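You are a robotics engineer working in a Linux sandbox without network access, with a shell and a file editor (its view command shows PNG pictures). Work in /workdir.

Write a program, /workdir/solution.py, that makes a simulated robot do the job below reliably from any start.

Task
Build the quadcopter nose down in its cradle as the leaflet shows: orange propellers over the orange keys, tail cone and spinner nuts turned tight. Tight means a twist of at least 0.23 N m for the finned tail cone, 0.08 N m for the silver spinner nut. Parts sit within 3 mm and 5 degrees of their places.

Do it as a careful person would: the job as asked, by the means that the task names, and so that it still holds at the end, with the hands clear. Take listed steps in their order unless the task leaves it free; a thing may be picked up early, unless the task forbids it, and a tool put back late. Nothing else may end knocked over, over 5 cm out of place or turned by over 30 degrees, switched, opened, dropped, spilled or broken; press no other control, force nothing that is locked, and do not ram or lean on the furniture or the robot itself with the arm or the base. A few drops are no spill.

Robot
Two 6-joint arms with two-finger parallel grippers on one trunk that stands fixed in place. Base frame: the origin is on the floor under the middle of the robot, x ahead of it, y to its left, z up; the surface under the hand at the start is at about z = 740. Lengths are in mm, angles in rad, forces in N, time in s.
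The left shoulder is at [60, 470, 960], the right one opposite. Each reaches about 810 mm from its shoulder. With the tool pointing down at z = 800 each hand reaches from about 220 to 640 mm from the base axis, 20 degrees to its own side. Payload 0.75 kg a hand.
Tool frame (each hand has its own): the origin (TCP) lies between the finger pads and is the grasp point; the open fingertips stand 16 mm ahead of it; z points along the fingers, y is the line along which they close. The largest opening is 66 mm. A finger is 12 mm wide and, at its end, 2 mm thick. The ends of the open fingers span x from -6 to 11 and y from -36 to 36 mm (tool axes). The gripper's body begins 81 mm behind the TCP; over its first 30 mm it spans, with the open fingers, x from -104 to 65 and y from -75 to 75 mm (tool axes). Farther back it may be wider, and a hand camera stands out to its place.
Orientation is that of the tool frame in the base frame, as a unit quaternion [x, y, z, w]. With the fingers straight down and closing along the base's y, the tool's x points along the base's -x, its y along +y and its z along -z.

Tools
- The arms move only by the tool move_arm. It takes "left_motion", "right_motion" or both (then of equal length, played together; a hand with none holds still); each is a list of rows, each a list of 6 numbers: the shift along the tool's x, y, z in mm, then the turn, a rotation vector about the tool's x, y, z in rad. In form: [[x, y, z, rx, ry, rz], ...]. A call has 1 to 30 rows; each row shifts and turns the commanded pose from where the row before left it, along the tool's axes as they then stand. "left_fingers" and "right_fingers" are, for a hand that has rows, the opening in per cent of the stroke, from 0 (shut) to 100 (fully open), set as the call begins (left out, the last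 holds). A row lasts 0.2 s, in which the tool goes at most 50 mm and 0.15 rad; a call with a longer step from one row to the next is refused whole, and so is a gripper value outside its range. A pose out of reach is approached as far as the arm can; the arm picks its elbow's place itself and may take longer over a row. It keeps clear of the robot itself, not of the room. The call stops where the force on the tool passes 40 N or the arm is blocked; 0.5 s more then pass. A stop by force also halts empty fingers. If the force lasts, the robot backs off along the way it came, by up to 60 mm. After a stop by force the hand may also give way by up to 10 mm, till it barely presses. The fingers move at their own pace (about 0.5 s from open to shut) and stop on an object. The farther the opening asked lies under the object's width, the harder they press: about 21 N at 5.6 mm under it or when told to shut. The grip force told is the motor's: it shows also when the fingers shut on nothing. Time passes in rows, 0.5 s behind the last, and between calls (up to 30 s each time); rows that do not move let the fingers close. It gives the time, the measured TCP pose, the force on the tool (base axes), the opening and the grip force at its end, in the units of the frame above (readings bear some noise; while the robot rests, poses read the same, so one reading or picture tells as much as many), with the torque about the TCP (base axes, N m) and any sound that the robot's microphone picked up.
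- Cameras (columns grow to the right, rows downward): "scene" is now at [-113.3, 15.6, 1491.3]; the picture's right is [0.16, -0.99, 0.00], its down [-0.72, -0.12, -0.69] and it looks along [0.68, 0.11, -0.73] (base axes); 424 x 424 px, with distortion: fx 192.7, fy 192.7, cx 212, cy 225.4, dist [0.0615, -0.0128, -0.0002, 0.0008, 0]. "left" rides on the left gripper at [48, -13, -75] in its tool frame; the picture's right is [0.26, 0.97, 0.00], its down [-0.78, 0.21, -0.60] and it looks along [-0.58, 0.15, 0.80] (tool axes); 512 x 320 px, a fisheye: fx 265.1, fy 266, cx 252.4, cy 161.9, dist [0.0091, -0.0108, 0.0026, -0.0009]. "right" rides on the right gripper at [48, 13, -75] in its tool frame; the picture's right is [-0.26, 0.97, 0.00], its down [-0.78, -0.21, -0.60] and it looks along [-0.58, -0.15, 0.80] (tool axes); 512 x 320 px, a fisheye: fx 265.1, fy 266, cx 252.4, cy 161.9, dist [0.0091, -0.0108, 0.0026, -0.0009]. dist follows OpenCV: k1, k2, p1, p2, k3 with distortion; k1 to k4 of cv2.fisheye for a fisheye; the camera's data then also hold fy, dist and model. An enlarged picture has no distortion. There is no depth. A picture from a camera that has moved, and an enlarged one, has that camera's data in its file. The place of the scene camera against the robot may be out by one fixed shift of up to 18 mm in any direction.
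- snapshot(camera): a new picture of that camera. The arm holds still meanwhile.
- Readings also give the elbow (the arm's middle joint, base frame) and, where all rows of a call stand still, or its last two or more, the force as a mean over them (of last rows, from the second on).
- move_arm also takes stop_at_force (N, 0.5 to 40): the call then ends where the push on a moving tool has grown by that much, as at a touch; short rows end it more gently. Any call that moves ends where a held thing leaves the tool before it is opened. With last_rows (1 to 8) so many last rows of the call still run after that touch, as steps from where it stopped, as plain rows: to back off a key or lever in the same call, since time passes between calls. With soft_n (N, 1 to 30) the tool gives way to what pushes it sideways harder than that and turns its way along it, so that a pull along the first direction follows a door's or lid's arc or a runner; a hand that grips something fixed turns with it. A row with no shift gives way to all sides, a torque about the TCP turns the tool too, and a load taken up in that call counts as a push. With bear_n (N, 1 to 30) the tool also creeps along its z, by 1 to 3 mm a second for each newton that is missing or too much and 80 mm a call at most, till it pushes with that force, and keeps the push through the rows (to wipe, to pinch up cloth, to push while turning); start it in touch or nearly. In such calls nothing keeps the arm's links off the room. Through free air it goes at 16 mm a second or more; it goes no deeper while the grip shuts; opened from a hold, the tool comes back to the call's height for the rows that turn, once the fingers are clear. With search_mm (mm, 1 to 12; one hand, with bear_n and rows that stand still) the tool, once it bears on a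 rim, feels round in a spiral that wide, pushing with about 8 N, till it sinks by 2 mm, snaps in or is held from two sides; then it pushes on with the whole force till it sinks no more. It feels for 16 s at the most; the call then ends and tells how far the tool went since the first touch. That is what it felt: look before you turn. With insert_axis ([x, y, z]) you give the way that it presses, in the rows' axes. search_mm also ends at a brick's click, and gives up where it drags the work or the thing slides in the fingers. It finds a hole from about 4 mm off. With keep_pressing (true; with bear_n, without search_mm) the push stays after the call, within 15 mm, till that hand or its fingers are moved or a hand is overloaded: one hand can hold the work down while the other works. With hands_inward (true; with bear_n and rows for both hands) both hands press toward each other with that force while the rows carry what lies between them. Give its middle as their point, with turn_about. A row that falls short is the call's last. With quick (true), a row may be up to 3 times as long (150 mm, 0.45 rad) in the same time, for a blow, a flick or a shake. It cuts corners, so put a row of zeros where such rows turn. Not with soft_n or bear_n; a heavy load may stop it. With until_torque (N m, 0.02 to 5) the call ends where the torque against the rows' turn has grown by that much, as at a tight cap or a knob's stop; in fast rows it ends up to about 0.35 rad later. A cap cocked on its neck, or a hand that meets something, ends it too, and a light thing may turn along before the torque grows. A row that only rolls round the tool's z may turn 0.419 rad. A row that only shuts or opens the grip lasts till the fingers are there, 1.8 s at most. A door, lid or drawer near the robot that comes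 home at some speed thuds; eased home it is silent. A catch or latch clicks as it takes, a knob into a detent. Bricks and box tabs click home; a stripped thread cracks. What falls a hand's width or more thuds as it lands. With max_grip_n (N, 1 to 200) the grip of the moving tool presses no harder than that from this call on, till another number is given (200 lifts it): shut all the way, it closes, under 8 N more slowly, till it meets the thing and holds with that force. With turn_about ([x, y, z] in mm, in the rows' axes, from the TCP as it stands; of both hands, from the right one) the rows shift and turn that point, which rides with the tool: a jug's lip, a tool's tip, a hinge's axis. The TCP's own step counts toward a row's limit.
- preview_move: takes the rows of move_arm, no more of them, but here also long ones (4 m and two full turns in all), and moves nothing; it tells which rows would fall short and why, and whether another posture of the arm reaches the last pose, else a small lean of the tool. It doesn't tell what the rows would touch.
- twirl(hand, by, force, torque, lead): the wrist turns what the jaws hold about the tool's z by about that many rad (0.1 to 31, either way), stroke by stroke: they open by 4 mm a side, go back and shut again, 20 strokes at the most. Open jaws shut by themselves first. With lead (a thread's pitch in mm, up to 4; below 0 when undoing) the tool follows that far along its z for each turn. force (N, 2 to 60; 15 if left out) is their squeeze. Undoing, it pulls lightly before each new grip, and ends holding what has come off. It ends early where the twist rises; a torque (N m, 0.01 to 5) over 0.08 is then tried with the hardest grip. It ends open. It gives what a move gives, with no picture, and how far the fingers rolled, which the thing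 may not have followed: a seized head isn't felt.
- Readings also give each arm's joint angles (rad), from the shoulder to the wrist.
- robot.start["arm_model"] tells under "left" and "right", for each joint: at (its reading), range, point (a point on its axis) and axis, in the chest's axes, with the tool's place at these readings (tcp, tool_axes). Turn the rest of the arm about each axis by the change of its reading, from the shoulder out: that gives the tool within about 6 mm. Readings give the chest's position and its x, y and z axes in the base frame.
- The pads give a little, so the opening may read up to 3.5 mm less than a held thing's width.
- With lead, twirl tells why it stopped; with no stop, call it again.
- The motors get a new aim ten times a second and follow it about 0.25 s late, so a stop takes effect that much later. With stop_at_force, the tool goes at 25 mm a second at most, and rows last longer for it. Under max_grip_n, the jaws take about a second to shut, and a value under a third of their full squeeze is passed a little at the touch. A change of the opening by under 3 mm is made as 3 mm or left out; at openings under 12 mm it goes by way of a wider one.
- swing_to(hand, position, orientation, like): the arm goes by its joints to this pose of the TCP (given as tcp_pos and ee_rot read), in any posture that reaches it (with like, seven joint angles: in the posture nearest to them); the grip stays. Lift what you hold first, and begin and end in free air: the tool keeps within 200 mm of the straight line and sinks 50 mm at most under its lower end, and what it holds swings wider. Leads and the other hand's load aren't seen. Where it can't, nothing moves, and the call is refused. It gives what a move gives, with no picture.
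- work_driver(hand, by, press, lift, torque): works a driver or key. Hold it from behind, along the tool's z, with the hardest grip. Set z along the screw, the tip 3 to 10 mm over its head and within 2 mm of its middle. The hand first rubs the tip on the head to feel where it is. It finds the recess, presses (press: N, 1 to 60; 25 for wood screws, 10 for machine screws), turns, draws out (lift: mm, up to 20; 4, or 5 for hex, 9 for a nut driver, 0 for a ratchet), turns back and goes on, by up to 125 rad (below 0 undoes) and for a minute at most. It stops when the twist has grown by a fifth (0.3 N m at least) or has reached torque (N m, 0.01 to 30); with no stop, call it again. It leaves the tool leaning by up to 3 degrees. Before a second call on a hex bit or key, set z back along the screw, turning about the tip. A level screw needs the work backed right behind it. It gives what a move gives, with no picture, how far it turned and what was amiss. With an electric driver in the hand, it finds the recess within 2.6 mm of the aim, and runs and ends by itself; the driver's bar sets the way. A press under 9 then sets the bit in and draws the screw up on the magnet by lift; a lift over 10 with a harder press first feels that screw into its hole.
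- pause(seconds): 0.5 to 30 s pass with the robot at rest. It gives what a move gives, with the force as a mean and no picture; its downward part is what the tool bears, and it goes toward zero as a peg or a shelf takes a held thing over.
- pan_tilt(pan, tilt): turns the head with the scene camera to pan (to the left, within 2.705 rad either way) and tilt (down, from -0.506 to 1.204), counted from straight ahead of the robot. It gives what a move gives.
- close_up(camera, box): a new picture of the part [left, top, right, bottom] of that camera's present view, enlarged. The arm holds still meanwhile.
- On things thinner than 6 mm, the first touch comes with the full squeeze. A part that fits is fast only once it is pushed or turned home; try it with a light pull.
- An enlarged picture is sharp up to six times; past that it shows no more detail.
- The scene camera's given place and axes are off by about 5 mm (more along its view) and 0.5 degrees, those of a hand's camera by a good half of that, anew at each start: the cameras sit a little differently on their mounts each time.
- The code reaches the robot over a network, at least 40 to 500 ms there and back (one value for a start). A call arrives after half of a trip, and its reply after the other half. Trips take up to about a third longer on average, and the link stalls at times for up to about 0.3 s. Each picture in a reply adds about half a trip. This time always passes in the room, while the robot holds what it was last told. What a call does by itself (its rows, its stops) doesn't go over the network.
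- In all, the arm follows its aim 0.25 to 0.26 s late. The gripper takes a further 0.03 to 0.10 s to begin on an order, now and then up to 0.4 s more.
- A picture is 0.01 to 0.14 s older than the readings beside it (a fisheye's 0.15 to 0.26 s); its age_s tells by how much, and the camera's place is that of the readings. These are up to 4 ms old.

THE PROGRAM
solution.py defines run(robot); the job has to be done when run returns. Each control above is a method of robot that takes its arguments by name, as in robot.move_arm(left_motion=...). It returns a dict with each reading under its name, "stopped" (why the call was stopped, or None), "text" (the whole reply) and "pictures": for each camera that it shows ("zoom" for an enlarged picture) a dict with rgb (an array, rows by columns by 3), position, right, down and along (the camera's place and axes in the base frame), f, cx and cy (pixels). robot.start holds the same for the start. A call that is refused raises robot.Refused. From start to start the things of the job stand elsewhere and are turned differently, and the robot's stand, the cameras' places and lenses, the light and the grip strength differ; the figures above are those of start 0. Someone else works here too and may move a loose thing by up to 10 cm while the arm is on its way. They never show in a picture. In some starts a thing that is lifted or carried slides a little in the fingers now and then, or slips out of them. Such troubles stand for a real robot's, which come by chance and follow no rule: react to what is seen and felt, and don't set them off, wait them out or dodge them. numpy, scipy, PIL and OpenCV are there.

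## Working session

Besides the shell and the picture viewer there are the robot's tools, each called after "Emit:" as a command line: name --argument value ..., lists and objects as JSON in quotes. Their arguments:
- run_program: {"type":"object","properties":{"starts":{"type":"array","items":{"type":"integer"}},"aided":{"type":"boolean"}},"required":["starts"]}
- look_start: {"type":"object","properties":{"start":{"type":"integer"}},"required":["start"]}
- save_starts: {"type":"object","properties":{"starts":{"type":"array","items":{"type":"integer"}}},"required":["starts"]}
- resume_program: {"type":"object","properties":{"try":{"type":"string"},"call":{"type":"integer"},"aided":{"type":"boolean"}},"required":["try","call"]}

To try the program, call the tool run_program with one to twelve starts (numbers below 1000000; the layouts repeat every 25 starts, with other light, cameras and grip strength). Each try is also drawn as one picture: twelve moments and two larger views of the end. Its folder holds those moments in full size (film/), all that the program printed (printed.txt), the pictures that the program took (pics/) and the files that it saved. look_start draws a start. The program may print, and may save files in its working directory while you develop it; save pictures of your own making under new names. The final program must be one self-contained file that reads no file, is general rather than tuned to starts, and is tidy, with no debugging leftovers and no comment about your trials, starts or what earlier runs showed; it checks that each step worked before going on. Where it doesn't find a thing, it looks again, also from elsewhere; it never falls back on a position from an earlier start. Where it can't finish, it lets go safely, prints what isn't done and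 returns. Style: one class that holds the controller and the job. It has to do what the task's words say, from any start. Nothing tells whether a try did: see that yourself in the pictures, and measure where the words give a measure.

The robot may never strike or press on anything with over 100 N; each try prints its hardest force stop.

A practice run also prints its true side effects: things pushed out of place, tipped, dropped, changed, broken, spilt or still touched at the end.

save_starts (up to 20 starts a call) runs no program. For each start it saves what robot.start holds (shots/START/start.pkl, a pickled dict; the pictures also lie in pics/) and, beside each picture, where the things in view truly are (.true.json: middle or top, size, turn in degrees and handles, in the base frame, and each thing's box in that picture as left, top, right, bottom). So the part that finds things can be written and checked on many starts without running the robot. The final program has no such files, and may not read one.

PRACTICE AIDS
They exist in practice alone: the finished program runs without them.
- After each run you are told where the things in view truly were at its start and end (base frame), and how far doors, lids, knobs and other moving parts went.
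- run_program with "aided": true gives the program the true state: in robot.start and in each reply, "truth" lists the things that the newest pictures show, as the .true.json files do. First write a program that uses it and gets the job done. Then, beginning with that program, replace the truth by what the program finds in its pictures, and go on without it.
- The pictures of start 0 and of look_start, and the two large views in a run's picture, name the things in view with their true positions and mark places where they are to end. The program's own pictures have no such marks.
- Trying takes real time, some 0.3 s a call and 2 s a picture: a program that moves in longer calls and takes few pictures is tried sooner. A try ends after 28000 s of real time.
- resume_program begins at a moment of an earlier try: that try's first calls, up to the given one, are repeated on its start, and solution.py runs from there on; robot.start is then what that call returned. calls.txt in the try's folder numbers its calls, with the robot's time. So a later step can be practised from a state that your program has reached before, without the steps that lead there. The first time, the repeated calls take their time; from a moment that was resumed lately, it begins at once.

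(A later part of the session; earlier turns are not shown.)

```bash
cd /workdir; cat src/k_screw.py src/l_job.py src/c_zkinds.py
```

```text
    # ---- turning

    def swing(self, arm, T, grasp, start, end, wait=0, **options):
        """Swings a grasp round the axis of T from one heading to another, after `wait` rows for the fingers."""
        headings = start + (end - start) * np.r_[np.zeros(wait), eased(abs(end - start) / 0.12)]
        path = inverse(arm.hand, T @ pose(rz(headings)) @ grasp @ inv(arm.pose))
        if (np.isinf(self.strain(arm, path, GIVE + 0.03)).any()
                or np.abs(np.diff(path, axis=0, prepend=[self.joints(arm)])).max() > 1):
            raise Setback(f"the {arm.hand} arm does not reach")
        return self.follow(arm, path, **options)

    @staticmethod
    def thread_left(seat):
        """By how much the part has yet to be turned till it is home."""
        return 2 * np.pi * KINDS[seat.kind].drop / KINDS[seat.kind].pitch - seat.turned

    def first_turn(self, arm, seat):
        """Starts the held part on its thread."""
        self.park(self.other(arm))
        T, headings = self.seat_pose(seat), np.arange(0, -0.75, -0.1)
        grasp = inv(T) @ self.where(arm)
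        costs = self.hold_costs(arm, T @ pose(rz(headings)) @ grasp, round(arm.grip_width), 0, self.obstacles(but=[arm.held]), True)
        end = headings[np.isfinite(np.maximum.accumulate(costs[1:])).sum()]
        self.swing(arm, T @ shift(0, 0, end * KINDS[seat.kind].pitch / (2 * np.pi) - 0.7), grasp, 0, end, free=False)

    def twist_cone(self, seat):
        """Grips the cone between its fins and turns it on. Tells whether it stayed behind the hand, as a tight one does."""
        thing, grasps, lead = seat.part, grasps_of("cone"), KINDS["cone"].pitch / (2 * np.pi)
        left = max(self.thread_left(seat), 0)
        angles = np.arange(0, left + 0.45, 0.13)[:16]
        costs = np.maximum.accumulate(self.options(thing, self.where(thing) @ pose(rz(-angles)), self.obstacles(but=[thing]), 0,
                                                   self.setbacks > 1), axis=1) + np.where(grasps.costs < LOOSE, grasps.costs, np.inf)
        worth = (5 * angles - 20 * (angles < 0.2))[:, None, None] - costs - self.rng.uniform(0, 0.3 * self.setbacks, costs.shape)
        if np.isinf(worth.max()):
            raise Setback("no hand can turn the cone")
        side, last, turn, number = np.unravel_index(worth.argmax(), worth.shape)
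        arm, angle, behind = self.arms[side], 0, 0
        self.park(self.other(arm))
        self.grip(arm, thing, turn, number)
        self.shaken(thing)
        self.look(arm.camera, thing, self.base(seat))
        T, before = self.seat_pose(seat), self.where(thing)
        grasp = inv(T) @ self.where(arm)
        while angle < angles[last] and behind < 0.06:
            by = min(max(left - 0.17 - angle, 0.05), angles[last] - angle + 0.01)
            self.swing(arm, T @ shift(0, 0, -lead * min(angle + by, left)), grasp, -angle, -angle - by, free=False)
            angle += by
            thing.pose = thing.pose @ pose(rz(-by), (0, 0, -lead * by))
            self.loosen(thing, spread(0.3, (0.3, 0.3, 2 + 10 * by)))
            self.shaken(self.base(seat))
            if not self.look(arm.camera, thing, slack=spread(1, (1, 1, 10))):
                break
            behind = wrap(angle + gap(before, self.where(thing))[5])
            self.say(f'   twist {57.3 * angle:.1f} behind {57.3 * behind:.1f}', self.last[arm.hand + '_wrist_torque'], arm.opening)  # DEV
        self.set_fingers(arm, STROKE)
        self.back_off(arm)
        return behind >= 0.06

    def screw_cone(self, seat):
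        """Turns the cone till it stops, and sees that it is down and has come to the end of its thread."""
        stopped = False
        for tried in range(10):
            height = self.gauge(seat, 0.3).height
            seat.turned = -gap(self.seat_pose(seat), self.where(seat.part))[5]
            if stopped and height < 2 and self.thread_left(seat) < 0.1 * tried:
                return
            if height > KINDS["cone"].drop + 2:
                self.press(seat)
            else:
                stopped = self.twist_cone(seat)
        raise Setback("the cone does not get tight")

    def best_arc(self, seat):
        """The hand, the grasp and the range of headings that turn a nut best in one stroke, and a heading in that range
        at which the hand can come and go."""
        T, best, pace = self.seat_pose(seat, 1), SimpleNamespace(worth=0), np.radians(2.5)
        obstacles = self.obstacles(but=[seat.part, *(each.part for each in self.seats if each.on is seat.on)])
        runs = (np.arange(144)[:, None] + np.arange(64)) % 144
        for (grasp, share), arm in itertools.product(NUT_GRASPS, self.arms):
            q, backed = inverse(arm.hand, T @ pose(rz(pace * np.arange(144))) @ grasp @ pose(p=[[0 * Z], [-28 * Z]]))
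            ease = (np.isfinite(self.strain(arm, q)) * (np.abs(q - np.roll(q, 1, 0)).max(1) < 0.2) * share
                    * np.interp(q[:, 2] - arm.errors[2], (LOWEST[2], 0.65), (0.3, 1)) * self.rng.uniform(0.8 ** self.setbacks, 1))
            if (np.minimum.accumulate(ease[runs], 1) * np.arange(64)).max() <= best.worth:
                continue
            ease[ease > 0] *= np.interp(self.clearance(arm, q[ease > 0], obstacles, 8, NUT_OPENING),
                                        (0.3, 0.5, 2.5, 8), (0, 0.12, 0.35, 1))
            i, gates = (ease > 0) & np.isfinite(self.strain(arm, backed)), np.full(144, -np.inf)
            spare = self.clearance(arm, backed[i], obstacles, 14, NUT_OPENING)
            gates[i] = np.where(spare > 1, spare - 3 * self.strain(arm, backed[i]), -np.inf)
            worth = np.minimum.accumulate(ease[runs], 1) * np.arange(64) * np.isfinite(np.maximum.accumulate(gates[runs], 1))
            first, length = np.unravel_index(worth.argmax(), worth.shape)
            if worth.max() > best.worth:
                best = SimpleNamespace(worth=worth.max(), arm=arm, grasp=grasp, end=pace * first, start=pace * (first + length),
                                       gate=pace * (first + gates[runs[first, :length + 1]].argmax()))
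        if not best.worth:
            raise Setback("no hand can turn the nut")
        return best

    def twist_nut(self, seat):
        """Runs the nut down its thread, and goes on in short strokes, in which the fingers slide round it once it is tight.

        It ends where the wrist feels that stroke after stroke, or else a turn and a half beyond the thread's length."""
        arc, nut, wing, lead = self.best_arc(seat), seat.part, self.base(seat), KINDS["nut"].pitch / (2 * np.pi)
        arm, grasp, heading, running, twists = arc.arm, arc.grasp, arc.gate, [], []
        self.say('arc', arm.hand, grasp[:3, 2], np.degrees([arc.start, arc.end, arc.gate]), np.degrees(seat.turned))  # DEV

        def axis(by=0.0):
            return self.seat_pose(seat, lead * max(self.thread_left(seat), 0) + by)

        self.park(self.other(arm))
        self.reach(arm, axis() @ pose(rz(heading)) @ grasp @ shift(0, 0, -28), NUT_OPENING)
        self.look(arm.camera, wing, nut)
        self.slide(arm, axis() @ pose(rz(heading)) @ grasp)
        for count in itertools.count():
            left = self.thread_left(seat)
            felt = left < -1 and len(running) > 3 and len(twists) > 5 and sorted(twists[-6:])[1] > np.median(running[-12:]) + 0.055
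            if felt or left < -3 * np.pi:
                break
            start = min(arc.end + max(left - 1.5, 0.6), arc.start)
            self.swing(arm, axis(), grasp, heading, start, 2, opening=NUT_OPENING)
            if count % 3 == 0 or left < 0:
                self.reset(nut, wing, inv(self.where(wing)) @ axis(), spread((0.2, 0.2, 0.7), (1, 1, 0.1)))
                self.shaken(wing)
                if self.look(arm.camera, wing, nut) is False:
                    raise Setback("the motor is not seen under the nut")
            self.settle(arm, axis() @ pose(rz(start)) @ grasp, (PAD_X, 0, 13), 1.6, 3)
            heading = arc.end
            reply = self.swing(arm, axis(-1), grasp, start, heading, 3, opening=0, free=False)
            self.say(f'   stroke {57.3 * left:.0f}', gap(axis(-1) @ pose(rz(heading)) @ grasp, self.where(arm))[:3], arm.opening, self.last[arm.hand + '_wrist_torque'], self.spied('nut', self.middle(nut)))  # DEV
            if not 11.5 < arm.opening < 18:
                raise Setback("the fingers missed the nut")
            (running if left > 2.5 else twists).append(reply[arm.hand + "_wrist_torque"][2])
            seat.turned += start - heading
        self.swing(arm, axis(), grasp, heading, arc.gate, 2, opening=NUT_OPENING)
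        self.back_off(arm, 28)

    def screw_nut(self, seat):
        """Turns the nut tight; while it is seen to stand above its seat, the count of its turns is put back."""
        part = KINDS["nut"]
        self.gauge(seat, 0.3)
        for _ in range(4):
            self.twist_nut(seat)
            if any((height := self.gauge(seat, 0.25).height) < 1.3 for _ in range(2)):
                return
            seat.turned = 2 * np.pi * max(part.drop - height, 0) / part.pitch
        raise Setback("the nut does not get tight")

    def spied(self, *details):   # DEV
        pass   # DEV

    # ---- the job

    def add_seat(self, kind, on, T):
        self.seats.append(SimpleNamespace(number=len(self.seats), kind=kind, on=on, pose=T, part=None, done=False))
        return self.seats[-1]

    def lay_out(self):
        """The seats of all parts, each on the one that bears it. The fuselage's keys lie along its x."""
        body = self.add_seat("fuselage", None, shift(0, 0, 184.3))
        for k in range(4):
            wing = self.add_seat("wing", body, pose(rz(k * np.pi / 2)) @ shift(105.1, 0, 0))
            self.add_seat("white propeller" if k % 2 else "orange propeller", wing, shift(0, 0, 18.1))
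            self.add_seat("nut", wing, shift(0, 0, 24.9))
        for kind, z in (("pack", -70), ("controller", -8), ("cone", 0)):
            self.add_seat(kind, body, shift(0, 0, z))

    def next_seat(self):
        """In the leaflet's order; within a step the farthest first, while nothing stands before it."""
        def rank(seat):
            spot = self.seat_pose(seat)[:3, 3]
            return STEPS[seat.kind], seat.part is None, -np.linalg.norm(spot - shoulder(self.nearest_arm(spot).hand))

        return min((seat for seat in self.seats if not seat.done), key=rank, default=None)

    def ghost(self, seat):
        return shape_of(*KINDS[seat.kind].model), self.seat_pose(seat)

    def prospects(self, thing, *seats):
        """The obstacles among which the part will lie when its step has come and those seats are taken, too."""
        step_number = STEPS[thing.kind]
        return self.obstacles(but=[thing, *(each for each in self.lying() if STEPS[each.kind] < step_number)],
                              ghosts=[self.ghost(seat) for seat in self.seats
                                      if seat.part is None and (STEPS[seat.kind] < step_number or seat in seats)])

    def choose(self, seat):
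        """The part for the seat: the one in hand, else the one that the growing craft would bar most."""
        parts = [thing for thing in self.named(seat.kind) if not thing.fitted]
        if not parts:
            raise Setback(f"no {seat.kind} is found")
        for thing in filter(self.holder, parts):
            return thing
        costs = np.array([self.pick_costs(thing, lax=True).min() for thing in parts])
        if np.isinf(costs.min()):
            return self.uncover(parts, seat)
        if seat.kind == "wing":
            wings = [each for each in self.seats if each.kind == "wing"]
            later = np.array([self.pick_costs(thing, self.prospects(thing, *wings)).min() for thing in parts])
            costs -= 2 * (later - costs.clip(0, 20)).clip(0, 5)
        return parts[(costs + self.rng.uniform(0, 0.1 + 1.5 * self.setbacks, len(parts))).argmin()]

    def uncover(self, parts, seat):
        """Moves away a neighbour that keeps the hands from one of the parts, and gives that part."""
        for thing, neighbour in sorted(itertools.product(parts, self.lying()),
                                       key=lambda pair: np.linalg.norm(self.middle(pair[0]) - self.middle(pair[1])))[:10]:
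            if (neighbour is not thing and np.isfinite(self.pick_costs(neighbour, lax=True).min())
                    and np.isfinite(self.pick_costs(thing, self.obstacles(but=[thing, neighbour]), True).min())):
                self.move_aside(neighbour, self.prospects(neighbour, seat))
                return thing
        return self.rng.choice(parts)

    def clear_site(self, seat, chosen):
        """Moves away the parts that lie in the seat's way, or that no hand would get at under the craft."""
        shape, T = self.ghost(seat)
        for thing in self.lying():
            if thing is not chosen and thing.moves < 3:
                obstacles = self.prospects(thing, seat)
                later = self.pick_costs(thing, obstacles).min()
                in_way = room(shape, T[None], gather([(thing.shape, self.where(thing))]), 8)[0] < 8
                if in_way or later > 4 and later > self.pick_costs(thing, lax=True).min() + 2.5:
                    thing.moves += 1
                    self.move_aside(thing, obstacles)

    def install(self, seat):
        for arm in self.arms:
            if arm.held and (arm.held.kind != seat.kind or seat.part):
                self.move_aside(arm.held, self.prospects(arm.held, seat))
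        if seat.part is None:
            thing = self.choose(seat)
            if STEPS[seat.kind] <= STEPS["wing"] and not self.holder(thing):
                self.clear_site(seat, thing)
            self.fit(thing, seat)
        {"cone": self.screw_cone, "nut": self.screw_nut}.get(seat.kind, self.secure)(seat)
        seat.done = True

    def forget(self, thing):
        """Gives a part up for lost; it will be sought, first where it was."""
        self.hint = self.middle(thing)
        self.attach(thing, None)
        self.things.remove(thing)

    def note_loss(self, arm):
        """The hand has lost its part. If that was over its seat, it may be in it."""
        thing, seat = arm.held, self.next_seat()
        arm.held = None
        if seat and seat.kind == thing.kind and seat.part is None:
            stand = self.standing(thing, seat)
            if stand.off < 8 and stand.height < KINDS[seat.kind].stroke + KINDS[seat.kind].hover + 10:
                return self.take_seat(thing, seat)
        self.forget(thing)

    def withdraw(self, arm):
        """Takes the hand out of whatever it was doing."""
        arm.way = []
        if arm.held and arm.opening < arm.grip_width - 3:
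            self.note_loss(arm)
        if arm.held is None and arm.squeeze > 5:
            self.set_fingers(arm, min(arm.opening + SPARE, STROKE))
        for _ in range(3 if arm.held else 1):
            if self.clearance(arm, self.joints(arm)[None], self.obstacles(arm), 8, arm.opening, self.load(arm)) < 8:
                with contextlib.suppress(Setback):
                    self.lift(arm) if arm.held else self.back_off(arm, 30)

    def recover(self):
        """After a setback: clears the hands, and makes sure anew of where everything is."""
        arms = sorted(self.arms, key=lambda arm: arm.held is not None)
        for arm in arms:
            self.withdraw(arm)
        for arm in arms:
            self.park(arm)
        for arm in arms:
            if arm.held and self.check_hold(arm) is False and not self.look(arm.camera, arm.held, slack=9 * self.slip(arm)):
                if not self.look(self.scene, arm.held, slack=9 * self.slip(arm)) and arm.grip_width < 6:
                    self.note_loss(arm)
        for thing in self.lying():
            if self.look(self.scene, thing, slack=spread(3, 6)) is False:
                thing.sure = False
        if any(map(self.missing, PARTS)):
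            self.scan_table()
        self.take_stock()

    def look_over(self):
        """Sees that the parts on the outside are still in their seats; the others are to be done again."""
        for arm in self.arms:
            self.park(arm)
        for seat in self.seats:
            if seat.kind not in ("pack", "controller"):
                self.shaken(seat.part)
                if self.look(self.scene, seat.part) is False:
                    seat.done = self.gauge(seat).height < 2.5

    def attempt(self, task):
        """Does a task, anew after setbacks."""
        for self.setbacks in range(10):
            try:
                if self.setbacks and self.seats:
                    self.recover()
                return task()
            except (Setback, self.robot.Refused, ValueError) as error:
                print(f"Setback: {error}.")
                self.troubled(error)  # DEV
        raise Setback("too many setbacks in a row")

    def troubled(self, error):   # DEV
        pass   # DEV

    def advance(self):
        if seat := self.next_seat():
            self.say('SEAT', seat.number, seat.kind, self.seat_pose(seat)[:3, 3])  # DEV
            self.install(seat)
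        if self.next_seat() is None:
            self.look_over()

    def leave(self):
        """Puts down what the hands hold, and takes them clear."""
        for _, arm in itertools.product(range(3), self.arms):
            with contextlib.suppress(Setback, self.robot.Refused, ValueError):
                self.withdraw(arm)
                if arm.held:
                    self.move_aside(arm.held, self.obstacles(but=[arm.held]))
                self.park(arm)

    def build(self):
        try:
            self.attempt(self.get_ready)
            self.lay_out()
            for _ in range(3 * len(self.seats)):
                if self.next_seat():
                    self.attempt(self.advance)
        except Setback as error:
            print(f"Giving up: {error}.")
        self.leave()
        undone = [seat.kind for seat in self.seats if not seat.done] if self.seats else ["the whole craft"]
        print(f"Not done: {', '.join(undone)}." if undone else "The quadcopter is built.")


def run(robot):
    Builder(robot).build()
# ---------------------------------------------------------------- how the parts are held and where they go

PAD_X, FINGERTIP = 3.1, 16.0      # the middle of the fingertips in the tool's axes
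SPARE = 12.0      # by how much the fingers open wider than the part
LOOSE = 1.5      # the cost of a grasp that will do to carry a part, but not to fit it


def pinches(point, headings, width, depth, cost=0.0, tilts=48, frame=np.eye(3)):
    """Grasps that close level, along each heading, on a point `depth` behind the fingertips, from all round."""
    turns = frame @ rz(np.asarray(headings, float) - np.pi / 2)[:, None] @ ry(np.arange(tilts) * 2 * np.pi / tilts)
    return [(T, width, cost, depth) for T in (pose(turns, point) @ shift(-PAD_X, 0, depth - FINGERTIP)).reshape(-1, 4, 4)]


def pokes(point):
    """Poses in which the lowest edge of the shut fingertips touches the point from above."""
    tilts = np.radians([-60, -45, -30, -15, 15, 30, 45, 60])
    edges = pose(p=np.outer(4.9 * np.sign(tilts), X) + (PAD_X, 0, FINGERTIP))
    return (pose(rz(EVERY_WAY)[:, None] @ ry(np.pi - tilts), point) @ inv(edges)).reshape(-1, 4, 4)


def kind(model, turns=1, grasps=(), **more):
    """`turns` is the part's symmetry; the grasps are those of one sector."""
    return SimpleNamespace(**{"model": model, "turns": pose(rz(np.arange(turns) * 2 * np.pi / turns)), "grasps": grasps,
                              "swivel": np.pi, "pitch": 0, "play": 0, **more})


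def play(point, mm, degrees):
    """The covariance of a pose that is loose about a point."""
    A = adjoint(pose(p=point))
    return A @ spread(mm, degrees) @ A.T


ACROSS = (np.pi / 2, -np.pi / 2)

# weight: its centre; rests: which of its directions may point down on the table, and stable: how many of these do
# for putting it down; lead: the point that enters first; stroke: how far above its seat that is; drop: how far above
# it the part may be let go; hover: the height above the mouth from which it comes; spins: how many ways round it fits;
# top: where to push it home; pitch: of its thread
KINDS = {
    "cradle": kind((cradle_model,), 2, rests=[-Z]),
    "fuselage": kind((fuselage_model,), 2,
                     [g for z in (-16, -32, -70, -108) for g in pinches((0, 0, z), EVERY_WAY[:12], 56, 12, tilts=24)],
                     weight=(0, 0, -80), rests=[Z, Y, (0.7, 0.7, 0), (-0.7, 0.7, 0)], stable=1, lead=(0, 0, -101), stroke=28,
                     drop=2, hover=85, spins=2, top=(15, 15, 0), play=play((0, 0, -85), (0.2, 0.2, 0.4), 0.7)),
    "wing": kind((wing_model,), 1,
                 [g for x in (-66, -58, -48, -38, -28) for g in pinches((x, 0, -18), ACROSS, 9, 3)]
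                 + pinches((0, 0, 7), EVERY_WAY, 28.8, 6, 1.4, 24) + pinches((0, 0, -8), EVERY_WAY, 27.6, 6, LOOSE, 24)
                 + [g for x, z, width in ((-34, -17.3, 32), (-55, -21, 39.5))
                    for g in pinches((x, 0, z), ACROSS, width, 3, LOOSE, frame=ry(-0.167) @ rx(np.pi / 2))],
                 weight=(-20, 0, -5), rests=[(-0.092, 0.996, 0), (-0.092, -0.996, 0), (0.15, 0, -0.989)], stable=2,
                 lead=(-84.5, 0, -50.2), stroke=50.2, drop=32, hover=15, spins=1, top=(-81, 0, 0),
                 play=play((-84, 0, -25), 0.4, (0.6, 0.6, 2))),
    "pack": kind((pack_model,), 4,
                 [g for z in (12, 31, 49, 56) for g in pinches((0, 0, z), [0], 30.4, 5) + pinches((0, 0, z), [np.pi / 4], 39.7, 4, LOOSE)],
                 weight=(0, 0, 30), rests=[-Z, X, Z], stable=3, lead=(0, 0, 0), stroke=70, drop=35, hover=20, spins=4, top=(0, 0, 61.3)),
    "controller": kind((controller_model,), 4,
                       pinches((0, 0, 20), [0], 27.6, 4) + pinches((0, 0, 9.5), EVERY_WAY[:6], 46, 3, LOOSE),
                       weight=(0, 0, 10), rests=[-Z, Z], stable=1, lead=(0, 0, 0), stroke=8.3, drop=0, hover=20, spins=4, top=(0, 0, 25.6)),
    "cone": kind((cone_model,), 4,
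                 pinches((0, 0, 14), EVERY_WAY[:6], 55.5, 7) + pinches((0, 0, 22), EVERY_WAY[:6], 53, 6, 0.8)
                 + pinches((35, 0, 59), ACROSS, 3, 3, LOOSE),
                 weight=(0, 0, 25), rests=[-Z, (1, 1, -0.12)], stable=1, lead=(0, 0, 0), stroke=17.5, drop=3, hover=20, spins=24,
                 top=(0, 0, 55), pitch=12),
    **{colour + " propeller": kind((propeller_model, colour, hand), 2,
                                   pinches((0, 0, 3.4), [np.pi / 2], 13.7, 3) + pinches((0, 0, 6), [np.pi / 2], 13.7, 3, 1.2),
                                   weight=(0, 0, 3), rests=[-Z, Z], stable=1, lead=(0, 0, 0), stroke=14.3, drop=5, hover=20,
                                   spins=24, top=(0, 0, 6))
       for colour, hand in (("orange", 1), ("white", -1))},
    "nut": kind((nut_model,), 24, pinches((0, 0, 6), [0], 16, 3) + pinches((0, 0, 8), [0], 16, 3, 0.5),
                weight=(0, 0, 7), rests=[-Z, X], stable=1, lead=(0, 0, 0), stroke=7.1, drop=4.8, hover=20, spins=24, top=(0, 0, 5),
                pitch=0.8),
    "tray": kind((tray_model,), 2, rests=[-Z]),
    "rack": kind((rack_model,), rests=[-Z]),
    "leaflet": kind((leaflet_model,), rests=[-Z], swivel=0.4),
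    "bin": kind((bin_model,), rests=[-Z], swivel=0.4),
    "spool": kind((spool_model,), 24, rests=[-Z]),
    "post": kind((post_model,))}

# Grasps for turning a nut, from above or aslant, with the share of their arcs that counts.
NUT_GRASPS = [(pose(ry(np.pi + tilt) @ rz(roll), (0, 0, 7.5)) @ shift(-PAD_X, 0, 3 - FINGERTIP), (1 - 0.3 * abs(tilt)) * (0.7 if roll else 1))
              for tilt in np.radians([0, 10, 20, 30, 36, *range(42, 73, 3)]) for tilt in {tilt, -tilt}
              for roll in ((0, 0.09, -0.09) if abs(tilt) > 0.7 else (0,))]
NUT_OPENING = 24.0

# What there is to find, in the order of the search: how many, and which tint they have over what share of them.
STOCK = {"leaflet": (1, "pale", 0.5), "cradle": (1, "grey", 0.3), "rack": (1, "grey", 0.7), "tray": (1, "grey", 0.6),
         "bin": (1, "blue", 0.5), "spool": (1, "dark", 0.4),
         "fuselage": (1, "dark", 0.6), "pack": (1, "green", 0.15), "controller": (1, "blue", 0.4), "cone": (1, "dark", 0.7),
         "wing": (4, "dark", 0.45), "orange propeller": (2, "orange", 0.45), "white propeller": (2, "white", 0.35),
         "nut": (4, "shiny", 0.08)}
PARTS = [name for name in STOCK if KINDS[name].grasps]
STEPS = {"fuselage": 2, "wing": 3, "pack": 4, "controller": 5, "cone": 6, "orange propeller": 7, "white propeller": 7,
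         "nut": 8}      # as on the leaflet


def table_spots(pitch, reach):
    """A grid of the places (x, y) that lie within that reach of a shoulder."""
    spots = np.mgrid[205:60 + reach:pitch, 20 - reach:reach - 20:pitch].reshape(2, -1).T
    return spots[cdist(spots, [shoulder(hand)[:2] for hand in HANDS]).min(1) < reach]


def resting(name, down):
    """The pose of a part that rests on z = 0 with that direction down, and its middle over the origin."""
    shape, R = shape_of(*KINDS[name].model), aim(0, -np.asarray(down), (1, 0.001, 0.001))[:3, :3].T
    return pose(R, np.r_[-R[:2] @ shape.middle, -(shape.corners @ R[2]).min()])


@functools.cache
def grasps_of(name):
    """All grasps of a part that leave it room between the fingers, as arrays (turns, grasps of a sector)."""
    part = KINDS[name]
    poses, widths, costs, depths = map(np.array, zip(*part.grasps))
    body, fits = gather([(shape_of(*part.model), np.eye(4))]), np.ones(len(poses), bool)
    for width in np.unique(widths):
        i = widths == width
        fits[i] = ((room(fingers_shape(round(width + 3)), poses[i], body, 1) > 0.4)
                   & (np.minimum(*(room(shape_of(palm_model, side), poses[i], body, 5) for side in (1, -1))) > 4))
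        for back in (0, 12, 24, 40):
            fits[i] &= room(fingers_shape(round(min(width + SPARE, STROKE))), poses[i] @ shift(0, 0, -back), body, 3) > 2
    return SimpleNamespace(poses=part.turns[:, None] @ poses[fits], widths=widths[fits], costs=costs[fits], depths=depths[fits])
```

```bash
cd /workdir; cat src/g_move.py src/e_estimate.py; cat dev/harness.py; cat dev/ed.py dev/log.sh
```

```text
    # ---- moving

    def call(self, name, **arguments):
        reply = getattr(self.robot, name)(**arguments)
        self.take_readings(reply)
        return reply

    def anchor(self, arm, lost=False):
        """Makes the commanded pose a known one, where the arm stands."""
        q = inverse(arm.hand, arm.read)
        q = q - SAG * weight_torques(arm.hand, q)
        T = forward(arm.hand, q)
        try:
            self.call("swing_to", hand=arm.hand, position=T[:3, 3].tolist(),
                      orientation=Rotation.from_matrix(T[:3, :3]).as_quat().tolist(), like=np.insert(q, 2, 0).tolist())
        except self.robot.Refused:
            T = T if lost else arm.command
        arm.command = T

    def send(self, arm, aims, opening=None, **options):
        """Takes the commanded pose through these poses, one to a row."""
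        rows = []
        for T in aims:
            for left in range(int(stride(gap(arm.command, T)) / 46) + 1, 0, -1):
                rows.append(gap(arm.command, T) / left)
                arm.command = arm.command @ step(rows[-1])
        if opening is not None:
            options[arm.hand + "_fingers"] = float(np.clip(100 * opening / STROKE, 0, 100))
        for first in range(0, len(rows), 30):
            motion = {arm.hand + "_motion": np.round(rows[first:first + 30], 9).tolist()}
            reply = self.call("move_arm", **motion, **options)
            if reply["stopped"]:
                self.anchor(arm, lost=True)
                raise Setback(f"the {arm.hand} arm was stopped: {reply['stopped']}")
        return reply

    def follow(self, arm, path, opening=None, free=True, **options):
        """Moves through true joint angles, one to a row, and aims beyond them by the joints' sag and friction.

        In free air it learns how far each joint's aim has to lead, either way, from the miss that shows at the tool."""
        path = np.array(path)
        ways = np.clip(np.diff(path, axis=0, prepend=[self.joints(arm)]) / 0.0006, -1, 1)
        shares = np.stack([1 - ways, 1 + ways], 1) / 2
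        read = path - self.error_slopes(arm, path) @ arm.errors
        aims = read - SAG * weight_torques(arm.hand, read) + (shares * arm.leads).sum(1)
        reply = self.send(arm, forward(arm.hand, aims), opening, **options)
        J = jacobian(arm.hand, path[-1], self.where(arm)[:3, 3]) * np.repeat((1, 200), 3)[:, None]
        miss = np.linalg.solve(J.T @ J + 40 ** 2 * np.eye(6), J.T @ J @ (path[-1] - self.joints(arm)))
        if free and np.abs(miss).max() > 0.02:
            self.anchor(arm)
        elif free:
            arm.leads += miss * (0.1 + 0.25 * shares[-1] * np.abs(ways[-1]))
            half = np.clip((arm.leads[1] - arm.leads[0]) / 2, 0.5 * FRICTION, 1.6 * FRICTION)
            arm.leads = arm.leads.mean(0) + [-half, half]
        return reply

    def nudge(self, arm, by, rows=2):
        """Shifts the aim by a vector of the base frame; rows that do not turn keep the tool best on its line."""
        self.send(arm, [pose(p=by * k / rows) @ arm.command for k in range(1, rows + 1)])

    def set_fingers(self, arm, opening, **options):
        return self.call("move_arm", **{arm.hand + "_motion": [[0] * 6],
                                        arm.hand + "_fingers": float(np.clip(100 * opening / STROKE, 0, 100))}, **options)

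    def strain(self, arm, q, give=0.0):
        """A cost for postures near the joints' limits; beyond them by more than `give` it is infinite."""
        read = q - arm.errors[:6]
        spare = np.minimum(read - LOWEST, HIGHEST - read)
        cost = np.clip(1 - spare / 0.3, 0, 1) ** 2 @ (1, 1, 2.5, 1, 1, 1) + np.abs(q) @ (0, 0, 0, 0.15, 0, 0.08)
        return np.where(spare.min(-1) > -give, cost, np.inf)

    def obstacles(self, arm=None, but=(), ghosts=()):
        """The skins of the things, but for some, and of the ghosts; for an arm also the other arm's and its way's, and not its load's."""
        bodies = [(thing.shape, self.where(thing)) for thing in self.things if thing not in [*but, arm and arm.held]]
        bodies += self.bodies(self.other(arm)) + self.other(arm).way if arm else []
        return gather([*bodies, *ghosts, (shape_of(stand_model), np.eye(4))])

    def margin(self, arm):
        """The clearance for free moves, which is wider while the arm's errors are little known."""
        J = self.slopes(arm)[:3]
        return 14 + 2.5 * np.sqrt(np.linalg.eigvalsh(J @ self.P @ J.T)[-1])

    def clearance(self, arm, q, obstacles, enough, opening, load=None, floor=TABLE):
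        """How far the gripper, the forearm and the load (shape, pose in the hand) stay from table and obstacles."""
        T, points, axes = chain(arm.hand, q)
        forearm = pose(np.stack([axes[:, 1], np.cross(SIDE[arm.hand] * axes[:, 3], axes[:, 1]),
                                 SIDE[arm.hand] * axes[:, 3]], 2), points[:, 2])
        bodies = [(fingers_shape(round(max(opening, 0))), T), (shape_of(palm_model, SIDE[arm.hand]), T),
                  (shape_of(link_model, 290, 38), forearm)] + ([(load[0], T @ load[1])] if load else [])
        bracket = apply(inv(forearm) @ T, (-88, 0, -135))
        out = np.where((bracket[:, 2] < 290) & (np.hypot(bracket[:, 0], bracket[:, 1]) < 80), -1.0, enough)
        for shape, poses in bodies:
            out = np.minimum(out, (poses[:, 2, :3] @ shape.corners.T).min(1) + poses[:, 2, 3] - floor)
        for shape, poses in bodies:
            out[out > 0] = np.minimum(out[out > 0], room(shape, poses[out > 0], obstacles, enough))
        return out

    @staticmethod
    def load(arm):
        return arm.held and (arm.held.shape, arm.held.pose)

    def route(self, arm, goal, opening, care):
        """A clear path of joint angles to the goal, by a road map whose roads are checked as they are needed."""
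        obstacles, margin = self.obstacles(arm), care * self.margin(arm)
        clear = functools.partial(self.clearance, arm, obstacles=obstacles, enough=margin, opening=opening,
                                  load=self.load(arm))
        ends = np.array([self.joints(arm), goal])
        end_poses, end_room = forward(arm.hand, ends), clear(ends)

        def snag(a, b):
            q = np.linspace(a, b, 4 + int(np.abs(b - a) @ (600, 600, 450, 200, 200, 110) / 14))
            away = cdist(forward(arm.hand, q)[:, :3, 3], end_poses[:, :3, 3])
            needed = np.minimum(margin, (np.minimum(end_room, margin) - 1.5 + 0.08 * away).min(1))
            for first in (2, 0, 1, 3):
                if (lack := needed[first::4] - clear(q[first::4])).max() > 0:
                    return q[first::4][lack.argmax()]
            return None

        if np.isinf(self.strain(arm, goal, GIVE)):
            return None
        if snag(*ends) is None:
            return ends
        raised = [shift(0, 0, up) @ T @ shift(0, 0, -back) for T in end_poses
                  for up, back in itertools.product((0, 40, 90, 160, 240), (0, 50, 110))]
        raised += [shift(*aside, up) @ T for T in end_poses for up, far in ((0, 45), (10, 100), (170, 100))
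                   for aside in circle(far, 0, 8)[:, :2]]
        drawn_in = [q - (outward, back, -back / 2, 0, 0, 0) for q in ends
                    for outward, back in itertools.product((0.25, 0.6), (0, 0.35, 0.7))]
        between = ends[0] + self.rng.uniform(0, 1, (90, 1)) * (ends[1] - ends[0])
        stops = np.vstack([inverse(arm.hand, np.array(raised)), drawn_in,
                           between + self.rng.normal(size=(90, 6)) * 0.3 - (0.1, 0.3, 0.2, 0, 0, 0)])
        stops = stops[np.isfinite(self.strain(arm, stops))]
        stops = np.vstack([ends, stops[clear(stops) >= min(margin, end_room.min() + 5)]])
        scale, checked = np.array([3, 3, 2, 1, 1, 0.7]), set()
        spans = cdist(stops * scale, stops * scale) + 1e-6
        lengths = spans ** 1.1 + 0.25
        for _ in range(round(100 / care)):
            before, way = dijkstra(lengths, indices=1, return_predecessors=True)[1], [0]
            while way[-1] > 1 or len(way) == 1:
                way.append(before[way[-1]])
            if way[-1] < 0:
                return None
            for a, b in zip(way, way[1:]):
                if (a, b) not in checked and (q := snag(stops[a], stops[b])) is not None:
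                    squares = np.square((stops - q) * scale).sum(1)[:, None]
                    along = (squares - squares.T + spans ** 2) / (2 * spans)
                    passing = squares - along ** 2 + (along - along.clip(0, spans)) ** 2
                    lengths += 0.5 * np.exp(-passing / 0.15) * (lengths > 0)      # roads that pass near by are suspect
                    lengths[a, b] = lengths[b, a] = 0
                    break
                checked.add((a, b))
            else:
                return stops[way]
        return None

    def travel(self, arm, goal, opening=None, care=1.0):
        """Goes to a posture through free air, gently at the ends and corners. Tells whether there was a way."""
        corners = self.route(arm, goal, max(arm.opening, opening or 0), care)
        if corners is None:
            return False
        path = []
        for a, b in zip(corners, corners[1:]):
            poses = forward(arm.hand, np.linspace(a, b, 9))
            length = max(sum(stride(gap(A, B)) for A, B in zip(poses, poses[1:])), 230 * np.abs(b - a).max())
            path.extend(a + (b - a) * eased(length / 38)[:, None])
        self.follow(arm, path, opening)
        return True

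    def slide(self, arm, T, speed=8.0, **options):
        """Takes the tool straight to a pose, by so many mm a row."""
        start = self.where(arm)
        v = gap(start, T)
        shares = np.linspace(0, 1, 2 + int(stride(v) / speed))[1:]
        path = inverse(arm.hand, np.array([start @ step(v * share) for share in shares]) @ inv(arm.pose))
        if np.linalg.norm(v[3:]) > 0.45 or np.isinf(self.strain(arm, path, GIVE + 0.03)).any():
            raise Setback(f"the {arm.hand} arm does not reach")
        return self.follow(arm, path, **options)

    def settle(self, arm, T, point, within, tries=6):
        """Corrects the tool's pose till a point that rides with it stands, seen from above, where T puts it.

        Shoulder and elbow move in jerks, so small corrections are left to the other joints."""
        for left in range(tries, -1, -1):
            q, now = self.joints(arm), self.where(arm)
            miss = np.r_[apply(T, point) - apply(now, point), rlog(T[:3, :3] @ now[:3, :3].T)]
            if np.hypot(*miss[:2]) < within and abs(miss[2]) < 1.2 + within and np.linalg.norm(miss[3:]) < 0.022:
                return True
            weights = 1 / np.array([0.1, 0.1, 0.6, 0.008, 0.008, 0.008])
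            J, best = jacobian(arm.hand, q, apply(now, point)) * weights[:, None], np.inf
            for moving in ([0, 3, 4, 5], [0, 1, 3, 4, 5], [0, 2, 3, 4, 5], [0, 1, 2, 3, 4, 5]):
                turn = np.linalg.solve(J[:, moving].T @ J[:, moving] + 1e4 * np.eye(len(moving)), J[:, moving].T @ (miss * weights))
                cost = np.sum((J[:, moving] @ turn - miss * weights) ** 2) + 2.5 * len(moving)
                if cost < best:
                    best, change = cost, np.eye(6)[:, moving] @ turn
            if left:
                self.follow(arm, [q + change])
        return False

    def park(self, arm):
        rest = inverse(arm.hand, aim((270, -430 * SIDE[arm.hand], 1120), (0.25, 0, -1), -X))
        if np.abs(self.joints(arm) - rest).max() > 0.15 and not any(self.travel(arm, rest, care=care) for care in CARES):
            raise Setback(f"the {arm.hand} arm finds no way to its rest")

# ---------------------------------------------------------------- the controller and the job

SAG = np.array([0, 2.6, 3.6, 9.0, 9.0, 9.0]) * 1e-3         # how far a joint stays off its aim, per N m of weight
FRICTION = np.array([4.8, 10.5, 7.5, 3.6, 2.6, 5.0]) * 1e-3     # and by its friction
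PLAY = spread(0.25, 0.05)
LIFT = 50.0
CARES = (1, 1, 0.6, 0.3)      # the shares of the usual clearance with which a way is sought
GIVE = 0.08      # by how much a joint may pass the limits that plans keep to
Setback = RuntimeError      # raised where a step did not work out


class Builder:
    """Builds the quadcopter.

    One Kalman filter holds the errors of the joints' readings and of the cameras' mounts, and the poses of all things.
    Each of these is a node with a pose in its parent's axes, and each picture ties two nodes together."""

    def __init__(self, robot):
        self.robot, self.rng = robot, np.random.default_rng(0)
        self.P, self.nodes, self.things, self.arms = np.zeros((0, 0)), [], [], []
        self.seats, self.setbacks, self.duds, self.hint = [], 0, [], None
        self.table = self.add_node(np.eye(4), spread(0, 0))
        pictures = robot.start["pictures"]
        self.scene = self.add_node(told_pose(pictures["scene"]), spread(11, 0.5), name="scene", lens=pictures["scene"])
        for hand in HANDS:
            arm = self.add_node(np.eye(4), PLAY, hand=hand, held=None, way=[], command=None, read=None, errors=np.zeros(10),
                                leads=np.array([-FRICTION, FRICTION]),
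                                error_block=self.add_block(np.diag(np.radians([1.2, 0.7, 0.7, 3.5, 3.5, 3.5,
                                                                               0.03, 0.05, 0.15, 0.15]) ** 2)))
            self.arms.append(arm)
        self.take_readings(robot.start)
        for arm in self.arms:
            arm.mount = inv(arm.read) @ told_pose(pictures[arm.hand])
            arm.camera = self.add_node(arm.mount, spread(2.5, 0.25), arm, name=arm.hand, lens=pictures[arm.hand])

    # ---- the estimate

    def add_block(self, cov):
        block = slice(len(self.P), len(self.P) + len(cov))
        self.P = np.pad(self.P, (0, len(cov)))
        self.P[block, block] = cov
        return block

    def add_node(self, T, cov, parent=None, **more):
        self.nodes.append(SimpleNamespace(number=len(self.nodes), pose=T, parent=parent, block=self.add_block(cov), **more))
        return self.nodes[-1]

    def add_thing(self, kind, T, cov):
        self.things.append(self.add_node(T, cov, kind=kind, shape=shape_of(*KINDS[kind].model), fitted=False,
                                         sure=False, upright=kind != "pack", moves=0))
        return self.things[-1]

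    def say(self, *words):   # DEV
        pass   # DEV

    def named(self, kind):
        return [thing for thing in self.things if thing.kind == kind]

    def other(self, arm):
        return self.arms[arm is self.arms[0]]

    @staticmethod
    def error_slopes(arm, q):
        """Each joint's reading is off by a constant, and the four in the middle also by the load on them."""
        slopes = np.zeros(np.shape(q) + (10,))
        slopes[..., :6] = np.eye(6)
        slopes[..., range(1, 5), range(6, 10)] = weight_torques(arm.hand, q)[..., 1:5]
        return slopes

    def joints(self, arm):
        """The true joint angles."""
        q = inverse(arm.hand, arm.read)
        return q + self.error_slopes(arm, q) @ arm.errors

    def where(self, node):
        if hasattr(node, "hand"):
            return forward(node.hand, self.joints(node)) @ node.pose
        return node.pose if node.parent is None else self.where(node.parent) @ node.pose

    def slopes(self, node):
        """How the node's pose, in its own axes, follows the filter's state."""
        J = np.zeros((6, len(self.P)))
        if hasattr(node, "hand"):
            q, T = self.joints(node), self.where(node)
            J[:, node.error_block] = (adjoint(pose(T[:3, :3].T)) @ jacobian(node.hand, q, T[:3, 3])
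                                      @ self.error_slopes(node, q))
        elif node.parent is not None:
            J = adjoint(inv(node.pose)) @ self.slopes(node.parent)
        J[:, node.block] += np.eye(6)
        return J

    def relation(self, base, node):
        """The node's pose in the axes of another, and its slopes."""
        T = inv(self.where(base)) @ self.where(node)
        return T, self.slopes(node) - adjoint(inv(T)) @ self.slopes(base)

    def doubt(self, base, node, point=(0, 0, 0)):
        """The covariance, in the base frame's axes, of where a point of the node lies against the other node."""
        J = self.where(node)[:3, :3] @ np.c_[np.eye(3), -skew(point)] @ self.relation(base, node)[1]
        return J @ self.P @ J.T

    def absorb(self, base, node, T, information, pull=np.zeros(6)):
        """Takes in a measurement: the node stands near T in the axes of `base`."""
        total = np.zeros(len(self.P))
        for _ in range(3):
            expected, J = self.relation(base, node)
            A = self.P @ J.T
            gain = A @ np.linalg.inv(np.eye(6) + information @ J @ A)
            change = gain @ (pull + information @ (gap(expected, T) + J @ total)) - total
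            total += change
            for each in self.nodes:
                each.pose = each.pose @ step(change[each.block])
            for arm in self.arms:
                arm.errors = arm.errors + change[arm.error_block]
        self.P -= gain @ information @ A.T
        self.P = (self.P + self.P.T) / 2

    def loosen(self, node, cov):
        self.P[node.block, node.block] += cov

    def reset(self, node, parent, T, cov):
        """Forgets where the node was."""
        node.parent, node.pose = parent, T
        self.P[node.block] = self.P[:, node.block] = 0
        self.loosen(node, cov)

    def attach(self, node, parent):
        """From now on the node rides with `parent`, or with nothing."""
        node.pose, J = (self.where(node), self.slopes(node)) if parent is None else self.relation(parent, node)
        node.parent = parent
        self.P[node.block] = J @ self.P
        self.P[:, node.block] = self.P @ J.T

    def take_readings(self, reply):
        for arm in self.arms:
            before = arm.read
            arm.read = pose(Rotation.from_quat(reply[arm.hand + "_ee_rot"]).as_matrix(), reply[arm.hand + "_tcp_pos"])
            arm.opening, arm.squeeze = float(reply[arm.hand + "_grip_width"]), float(reply[arm.hand + "_gripper_force"])
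            if before is not None:
                kept = np.exp(-max(stride(gap(before, arm.read)) - 0.5, 0) / 120)
                arm.pose = step(kept * gap(np.eye(4), arm.pose))
                self.P[arm.block] *= kept
                self.P[:, arm.block] *= kept
                self.loosen(arm, (1 - kept ** 2) * PLAY)

from core import *
import pickle,os,time,sys,traceback,copy
np.set_printoptions(precision=2,suppress=True,linewidth=200)
class _L:
    def write(s,t):
        with open('log.txt','a') as f: f.write(t)
    def flush(s): pass
LOG=_L() if '/runs/' in os.getcwd() else sys.stdout
def truth_kind(n):
    for k in ('fuselage','wing holder','parts holder','wing','pack','controller','cone','orange propeller','white propeller','nut'):
        if k in n: return k
def truth_pose(t,kind):
    sh=shape_of(*KINDS[kind].model); R=rz(np.radians(t['yaw']))
    if kind=='fuselage' and t['tilt']>170: R=R@rx(np.pi)
    if kind=='wing': R=R@(ry(np.radians(t['tilt'])) if t['tilt']<30 else rx(np.radians(t['tilt'])))
    return pose(R,np.array(t['centre'])-R@sh.middle)
def draw(pic,fit,expected=None,shape=None,label=''):
    im=(255*(pic.rgb[...,::-1]/255.)**0.7).astype(np.uint8)
    if fit is not None:
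        for (u,v),k in zip(project(pic,apply(fit.pose,fit.edges.points))+.5,fit.fits): im[max(int(v),0):int(v)+2,max(int(u),0):int(u)+2]=(0,255,0) if k>0.35 else (0,0,255)
    cv2.putText(im,label,(3,28),0,0.55,(0,255,255),1); return im
class Dev(Builder):
    verbose=1; setbacks=0; duds=[]
    def __init__(s,robot):
        s.log=[]; s.moves=[]; s.n=0; s.calls=0; s.tag=''; s.now=0; os.makedirs('fits',exist_ok=True); super().__init__(robot)
    def say(s,*a): print(f'[{s.now:.0f}s cpu{time.process_time():.0f} c{s.calls}]',*a,flush=True,file=LOG)
    def call(s,name,**k):
        r=super().call(name,**k); s.calls+=1; s.now=r['time']; s.last=r
        odd=[l for l in r['text'].split('\n') if l and not l.startswith(('time:','left_','right_','chest','head pan','left joints allow','right joints allow'))]
        if odd and getattr(s,'texts',1): s.say('   TEXT',' | '.join(odd)[:300])
        return r
    def follow(s,arm,path,*a,**k):
        q0=inverse(arm.hand,arm.read); path=np.array(path); prev=path[-2] if len(path)>1 else s.joints(arm)
        want=path[-1]-s.error_slopes(arm,path[-1])@arm.errors
        r=super().follow(arm,path,*a,**k)
        s.moves.append(dict(hand=arm.hand,q0=q0,want=want,last=path[-1]-prev,cmd=inverse(arm.hand,arm.command),q=inverse(arm.hand,arm.read),held=arm.held and arm.held.kind,tag=s.tag,rows=len(path)))
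        return r
    def route(s,arm,goal,opening,care):
        r=super().route(arm,goal,opening,care)
        if r is None:
            s.last_goal=(arm.hand,goal,opening); ob=s.obstacles(arm)
            s.say('  NO ROUTE',arm.hand,goal,'strain',s.strain(arm,goal,GIVE),'room',s.clearance(arm,np.array([s.joints(arm),goal]),ob,25,opening,s.load(arm)))
        return r
    def close_up(s,camera,*a):
        p=super().close_up(camera,*a); s.calls+=1
        if getattr(s,'keep',0): s.log.append(dict(tag=s.tag,cam=camera.name,pic=dict(rgb=p.rgb,f=p.f,cx=p.centre[0]+.5,cy=p.centre[1]+.5,position=p.told[:3,3],right=p.told[:3,0],down=p.told[:3,1],along=p.told[:3,2]),
                C=s.where(camera),things=[(t.kind,s.where(t)) for t in s.things],arms={a.hand:(s.joints(a),a.opening,s.where(a)) for a in s.arms}))
        return p
    def rated(s,pic,kind,fit,rate,rest): s.__dict__.setdefault('out',[]).append((kind,rate,fit))
    def scanned(s,p):
        im=(255*(p.rgb[...,::-1].clip(0,255)/255.)**.7).astype(np.uint8); out=s.__dict__.pop('out',[]); s.n+=1
        for kind,rate,fit in out:
            for (u,v),k in zip(project(p,apply(fit.pose,fit.edges.points))+.5,fit.fits): im[int(v):int(v)+p.zoom,int(u):int(u)+p.zoom]=((0,255,0) if k>0.35 else (0,0,255)) if hasattr(fit,'taken') else (255,0,255)
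        cv2.imwrite(f'fits/{s.n}.jpg',im); s.say('  scan',s.n,' '.join(('' if hasattr(f,'taken') else '~')+f'{k[:4]} {r:.2f}' for k,r,f in out))
    def compare(s):
        """estimates against the truth seen so far (aided runs)"""
        tr=[(truth_kind(t['name']),np.array(t['centre'])) for t in s.robot.truth.values()]; D=[]
        for t in s.things:
            c=[c-s.middle(t) for k,c in tr if k==t.kind]
            if c: D.append((t.kind,min(c,key=np.linalg.norm)))
        if D:
            off=np.median([d for k,d in D],0); s.say('TRUTH offset',off,'worst',' '.join(f'{k[:4]}{(d-off).round(1)}' for k,d in sorted(D,key=lambda x:-np.linalg.norm(x[1]-off))[:4]))
    def seen(s,pic,camera,thing,expected,fit):
        s.n+=1; d=gap(expected,fit.pose); mv=apply(fit.pose,thing.shape.middle)-apply(expected,thing.shape.middle)
        lab=f'{s.n} {camera.name} {thing.kind} q{fit.quality:.2f} n{fit.count} d{np.hypot(*mv[:2]):.1f}/{mv[2]:.1f} r{np.degrees(np.linalg.norm(d[3:])):.1f}'
        cv2.imwrite(f'fits/{s.n}.jpg',draw(pic,fit,label=lab))
        if s.verbose: s.say('  fit',lab)
    def from_truth(s,truth,kinds=None):
        for t in truth:
            k=truth_kind(t['name'])
            if k in KINDS and (kinds is None or k in kinds): s.add_thing(k,truth_pose(t,k),spread(1.5,3))
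    def spied(s,kind,spot):
        L=[t for t in getattr(s.robot,'latest',()) if kind in t['name'] and np.linalg.norm(np.array(t['centre'])-spot)<30]
        return [(t['centre'],t['yaw']) for t in L]
    def troubled(s,error):
        s.say('SETBACK',repr(error),' < '.join(f'{f.name}:{f.lineno}' for f in traceback.extract_tb(error.__traceback__)[:0:-1])); s.ntr=getattr(s,'ntr',0)+1; s.checkpoint(f't{s.ntr}')
        if s.ntr>getattr(s,'patience',25) or s.setbacks>=getattr(s,'in_row',9): raise KeyError('stop')
    def install(s,seat):
        super().install(seat); s.checkpoint(f's{sum(x.done for x in s.seats)}')
    def dump(s): pickle.dump(s.log,open('log.pkl','wb')); pickle.dump(s.moves,open('moves.pkl','wb'))
    def checkpoint(s,name):
        d={k:v for k,v in vars(s).items() if k not in('robot','log','moves','last')}; shapes=[(t,t.shape) for t in s.things]
        for t in s.things: t.shape=None
        pickle.dump(d,open(f'ck_{name}.pkl','wb'))
        for t,sh in shapes: t.shape=sh
        s.say('CHECKPOINT',name,__import__('resource').getrusage(0).ru_maxrss//1024,'MB')
    @classmethod
    def resume(cls,robot,path):
        s=cls.__new__(cls); vars(s).update(pickle.load(open(path,'rb'))); s.robot=robot; s.log=[]; s.moves=[]; os.makedirs('fits',exist_ok=True)
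        for t in s.things:
            t.shape=shape_of(*KINDS[t.kind].model); vars(t).setdefault('upright',t.kind!='pack'); vars(t).setdefault('sure',True); vars(t).setdefault('moves',0)
        for a in s.arms: vars(a).setdefault('way',[])
        if not hasattr(s,'table'): s.table=s.add_node(np.eye(4),spread(0,0))
        for k,v in dict(seats=[],hint=None,duds=[],cradle=s.named('cradle')[0] if s.named('cradle') else None).items(): vars(s).setdefault(k,v)
        return s
class Spy:
    def __init__(s,robot): s._r=robot; s.truth={}; s.latest=s._l=(); s.start=robot.start; s.Refused=robot.Refused
    def __getattr__(s,name):
        def call(**k):
            r=getattr(s._r,name)(**k)
            s.latest=r.get('truth') or getattr(s,'_l',()); s._l=s.latest
            for t in r.get('truth') or (): s.truth[t['name'],tuple(np.round(np.array(t['centre'])/4))]=t
            return r
        return call
def guarded(f):
    def run(robot):
        box=[]; robot=Spy(robot)
        try: f(robot,box)
        except Exception:
            print(traceback.format_exc()[-400:]); print(traceback.format_exc(),file=LOG)
            if box: box[0].checkpoint('fail')
        finally:
            if box: box[0].dump()
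    return run
def start0(robot,box):
    b=Dev.resume(robot,'/workdir/runs/010_start0/ck_cal.pkl'); box.append(b)
    for a in b.arms: a.leads=np.array([-FRICTION,FRICTION])
    for t in b.things:
        if t.kind!='cradle': t.pose=shift(11.5,3.5,.4)@t.pose
    b.add_thing('leaflet',pose(rz(.1),(668,160,740)),spread(1,1))
    return b
def sub(f,a,b,n=1):
    f=f if '/' in f or f.endswith('.py') else [g for g in __import__('glob').glob('/workdir/src/*.py') if g.split('/')[-1].startswith(f)][0]
    s=open(f).read(); assert s.count(a)>=1,(f,a); assert n==0 or s.count(a)==1,('many',f,a); open(f,'w').write(s.replace(a,b))
#!/bin/bash
# log.sh RUNGLOB [all]
for f in /workdir/runs/$1*/log.txt; do echo "== $f"; if [ -n "$2" ]; then cat $f; else grep -v "^ *File\|^    \|  fit " $f; fi | cut -c1-${W:-190}; done
```

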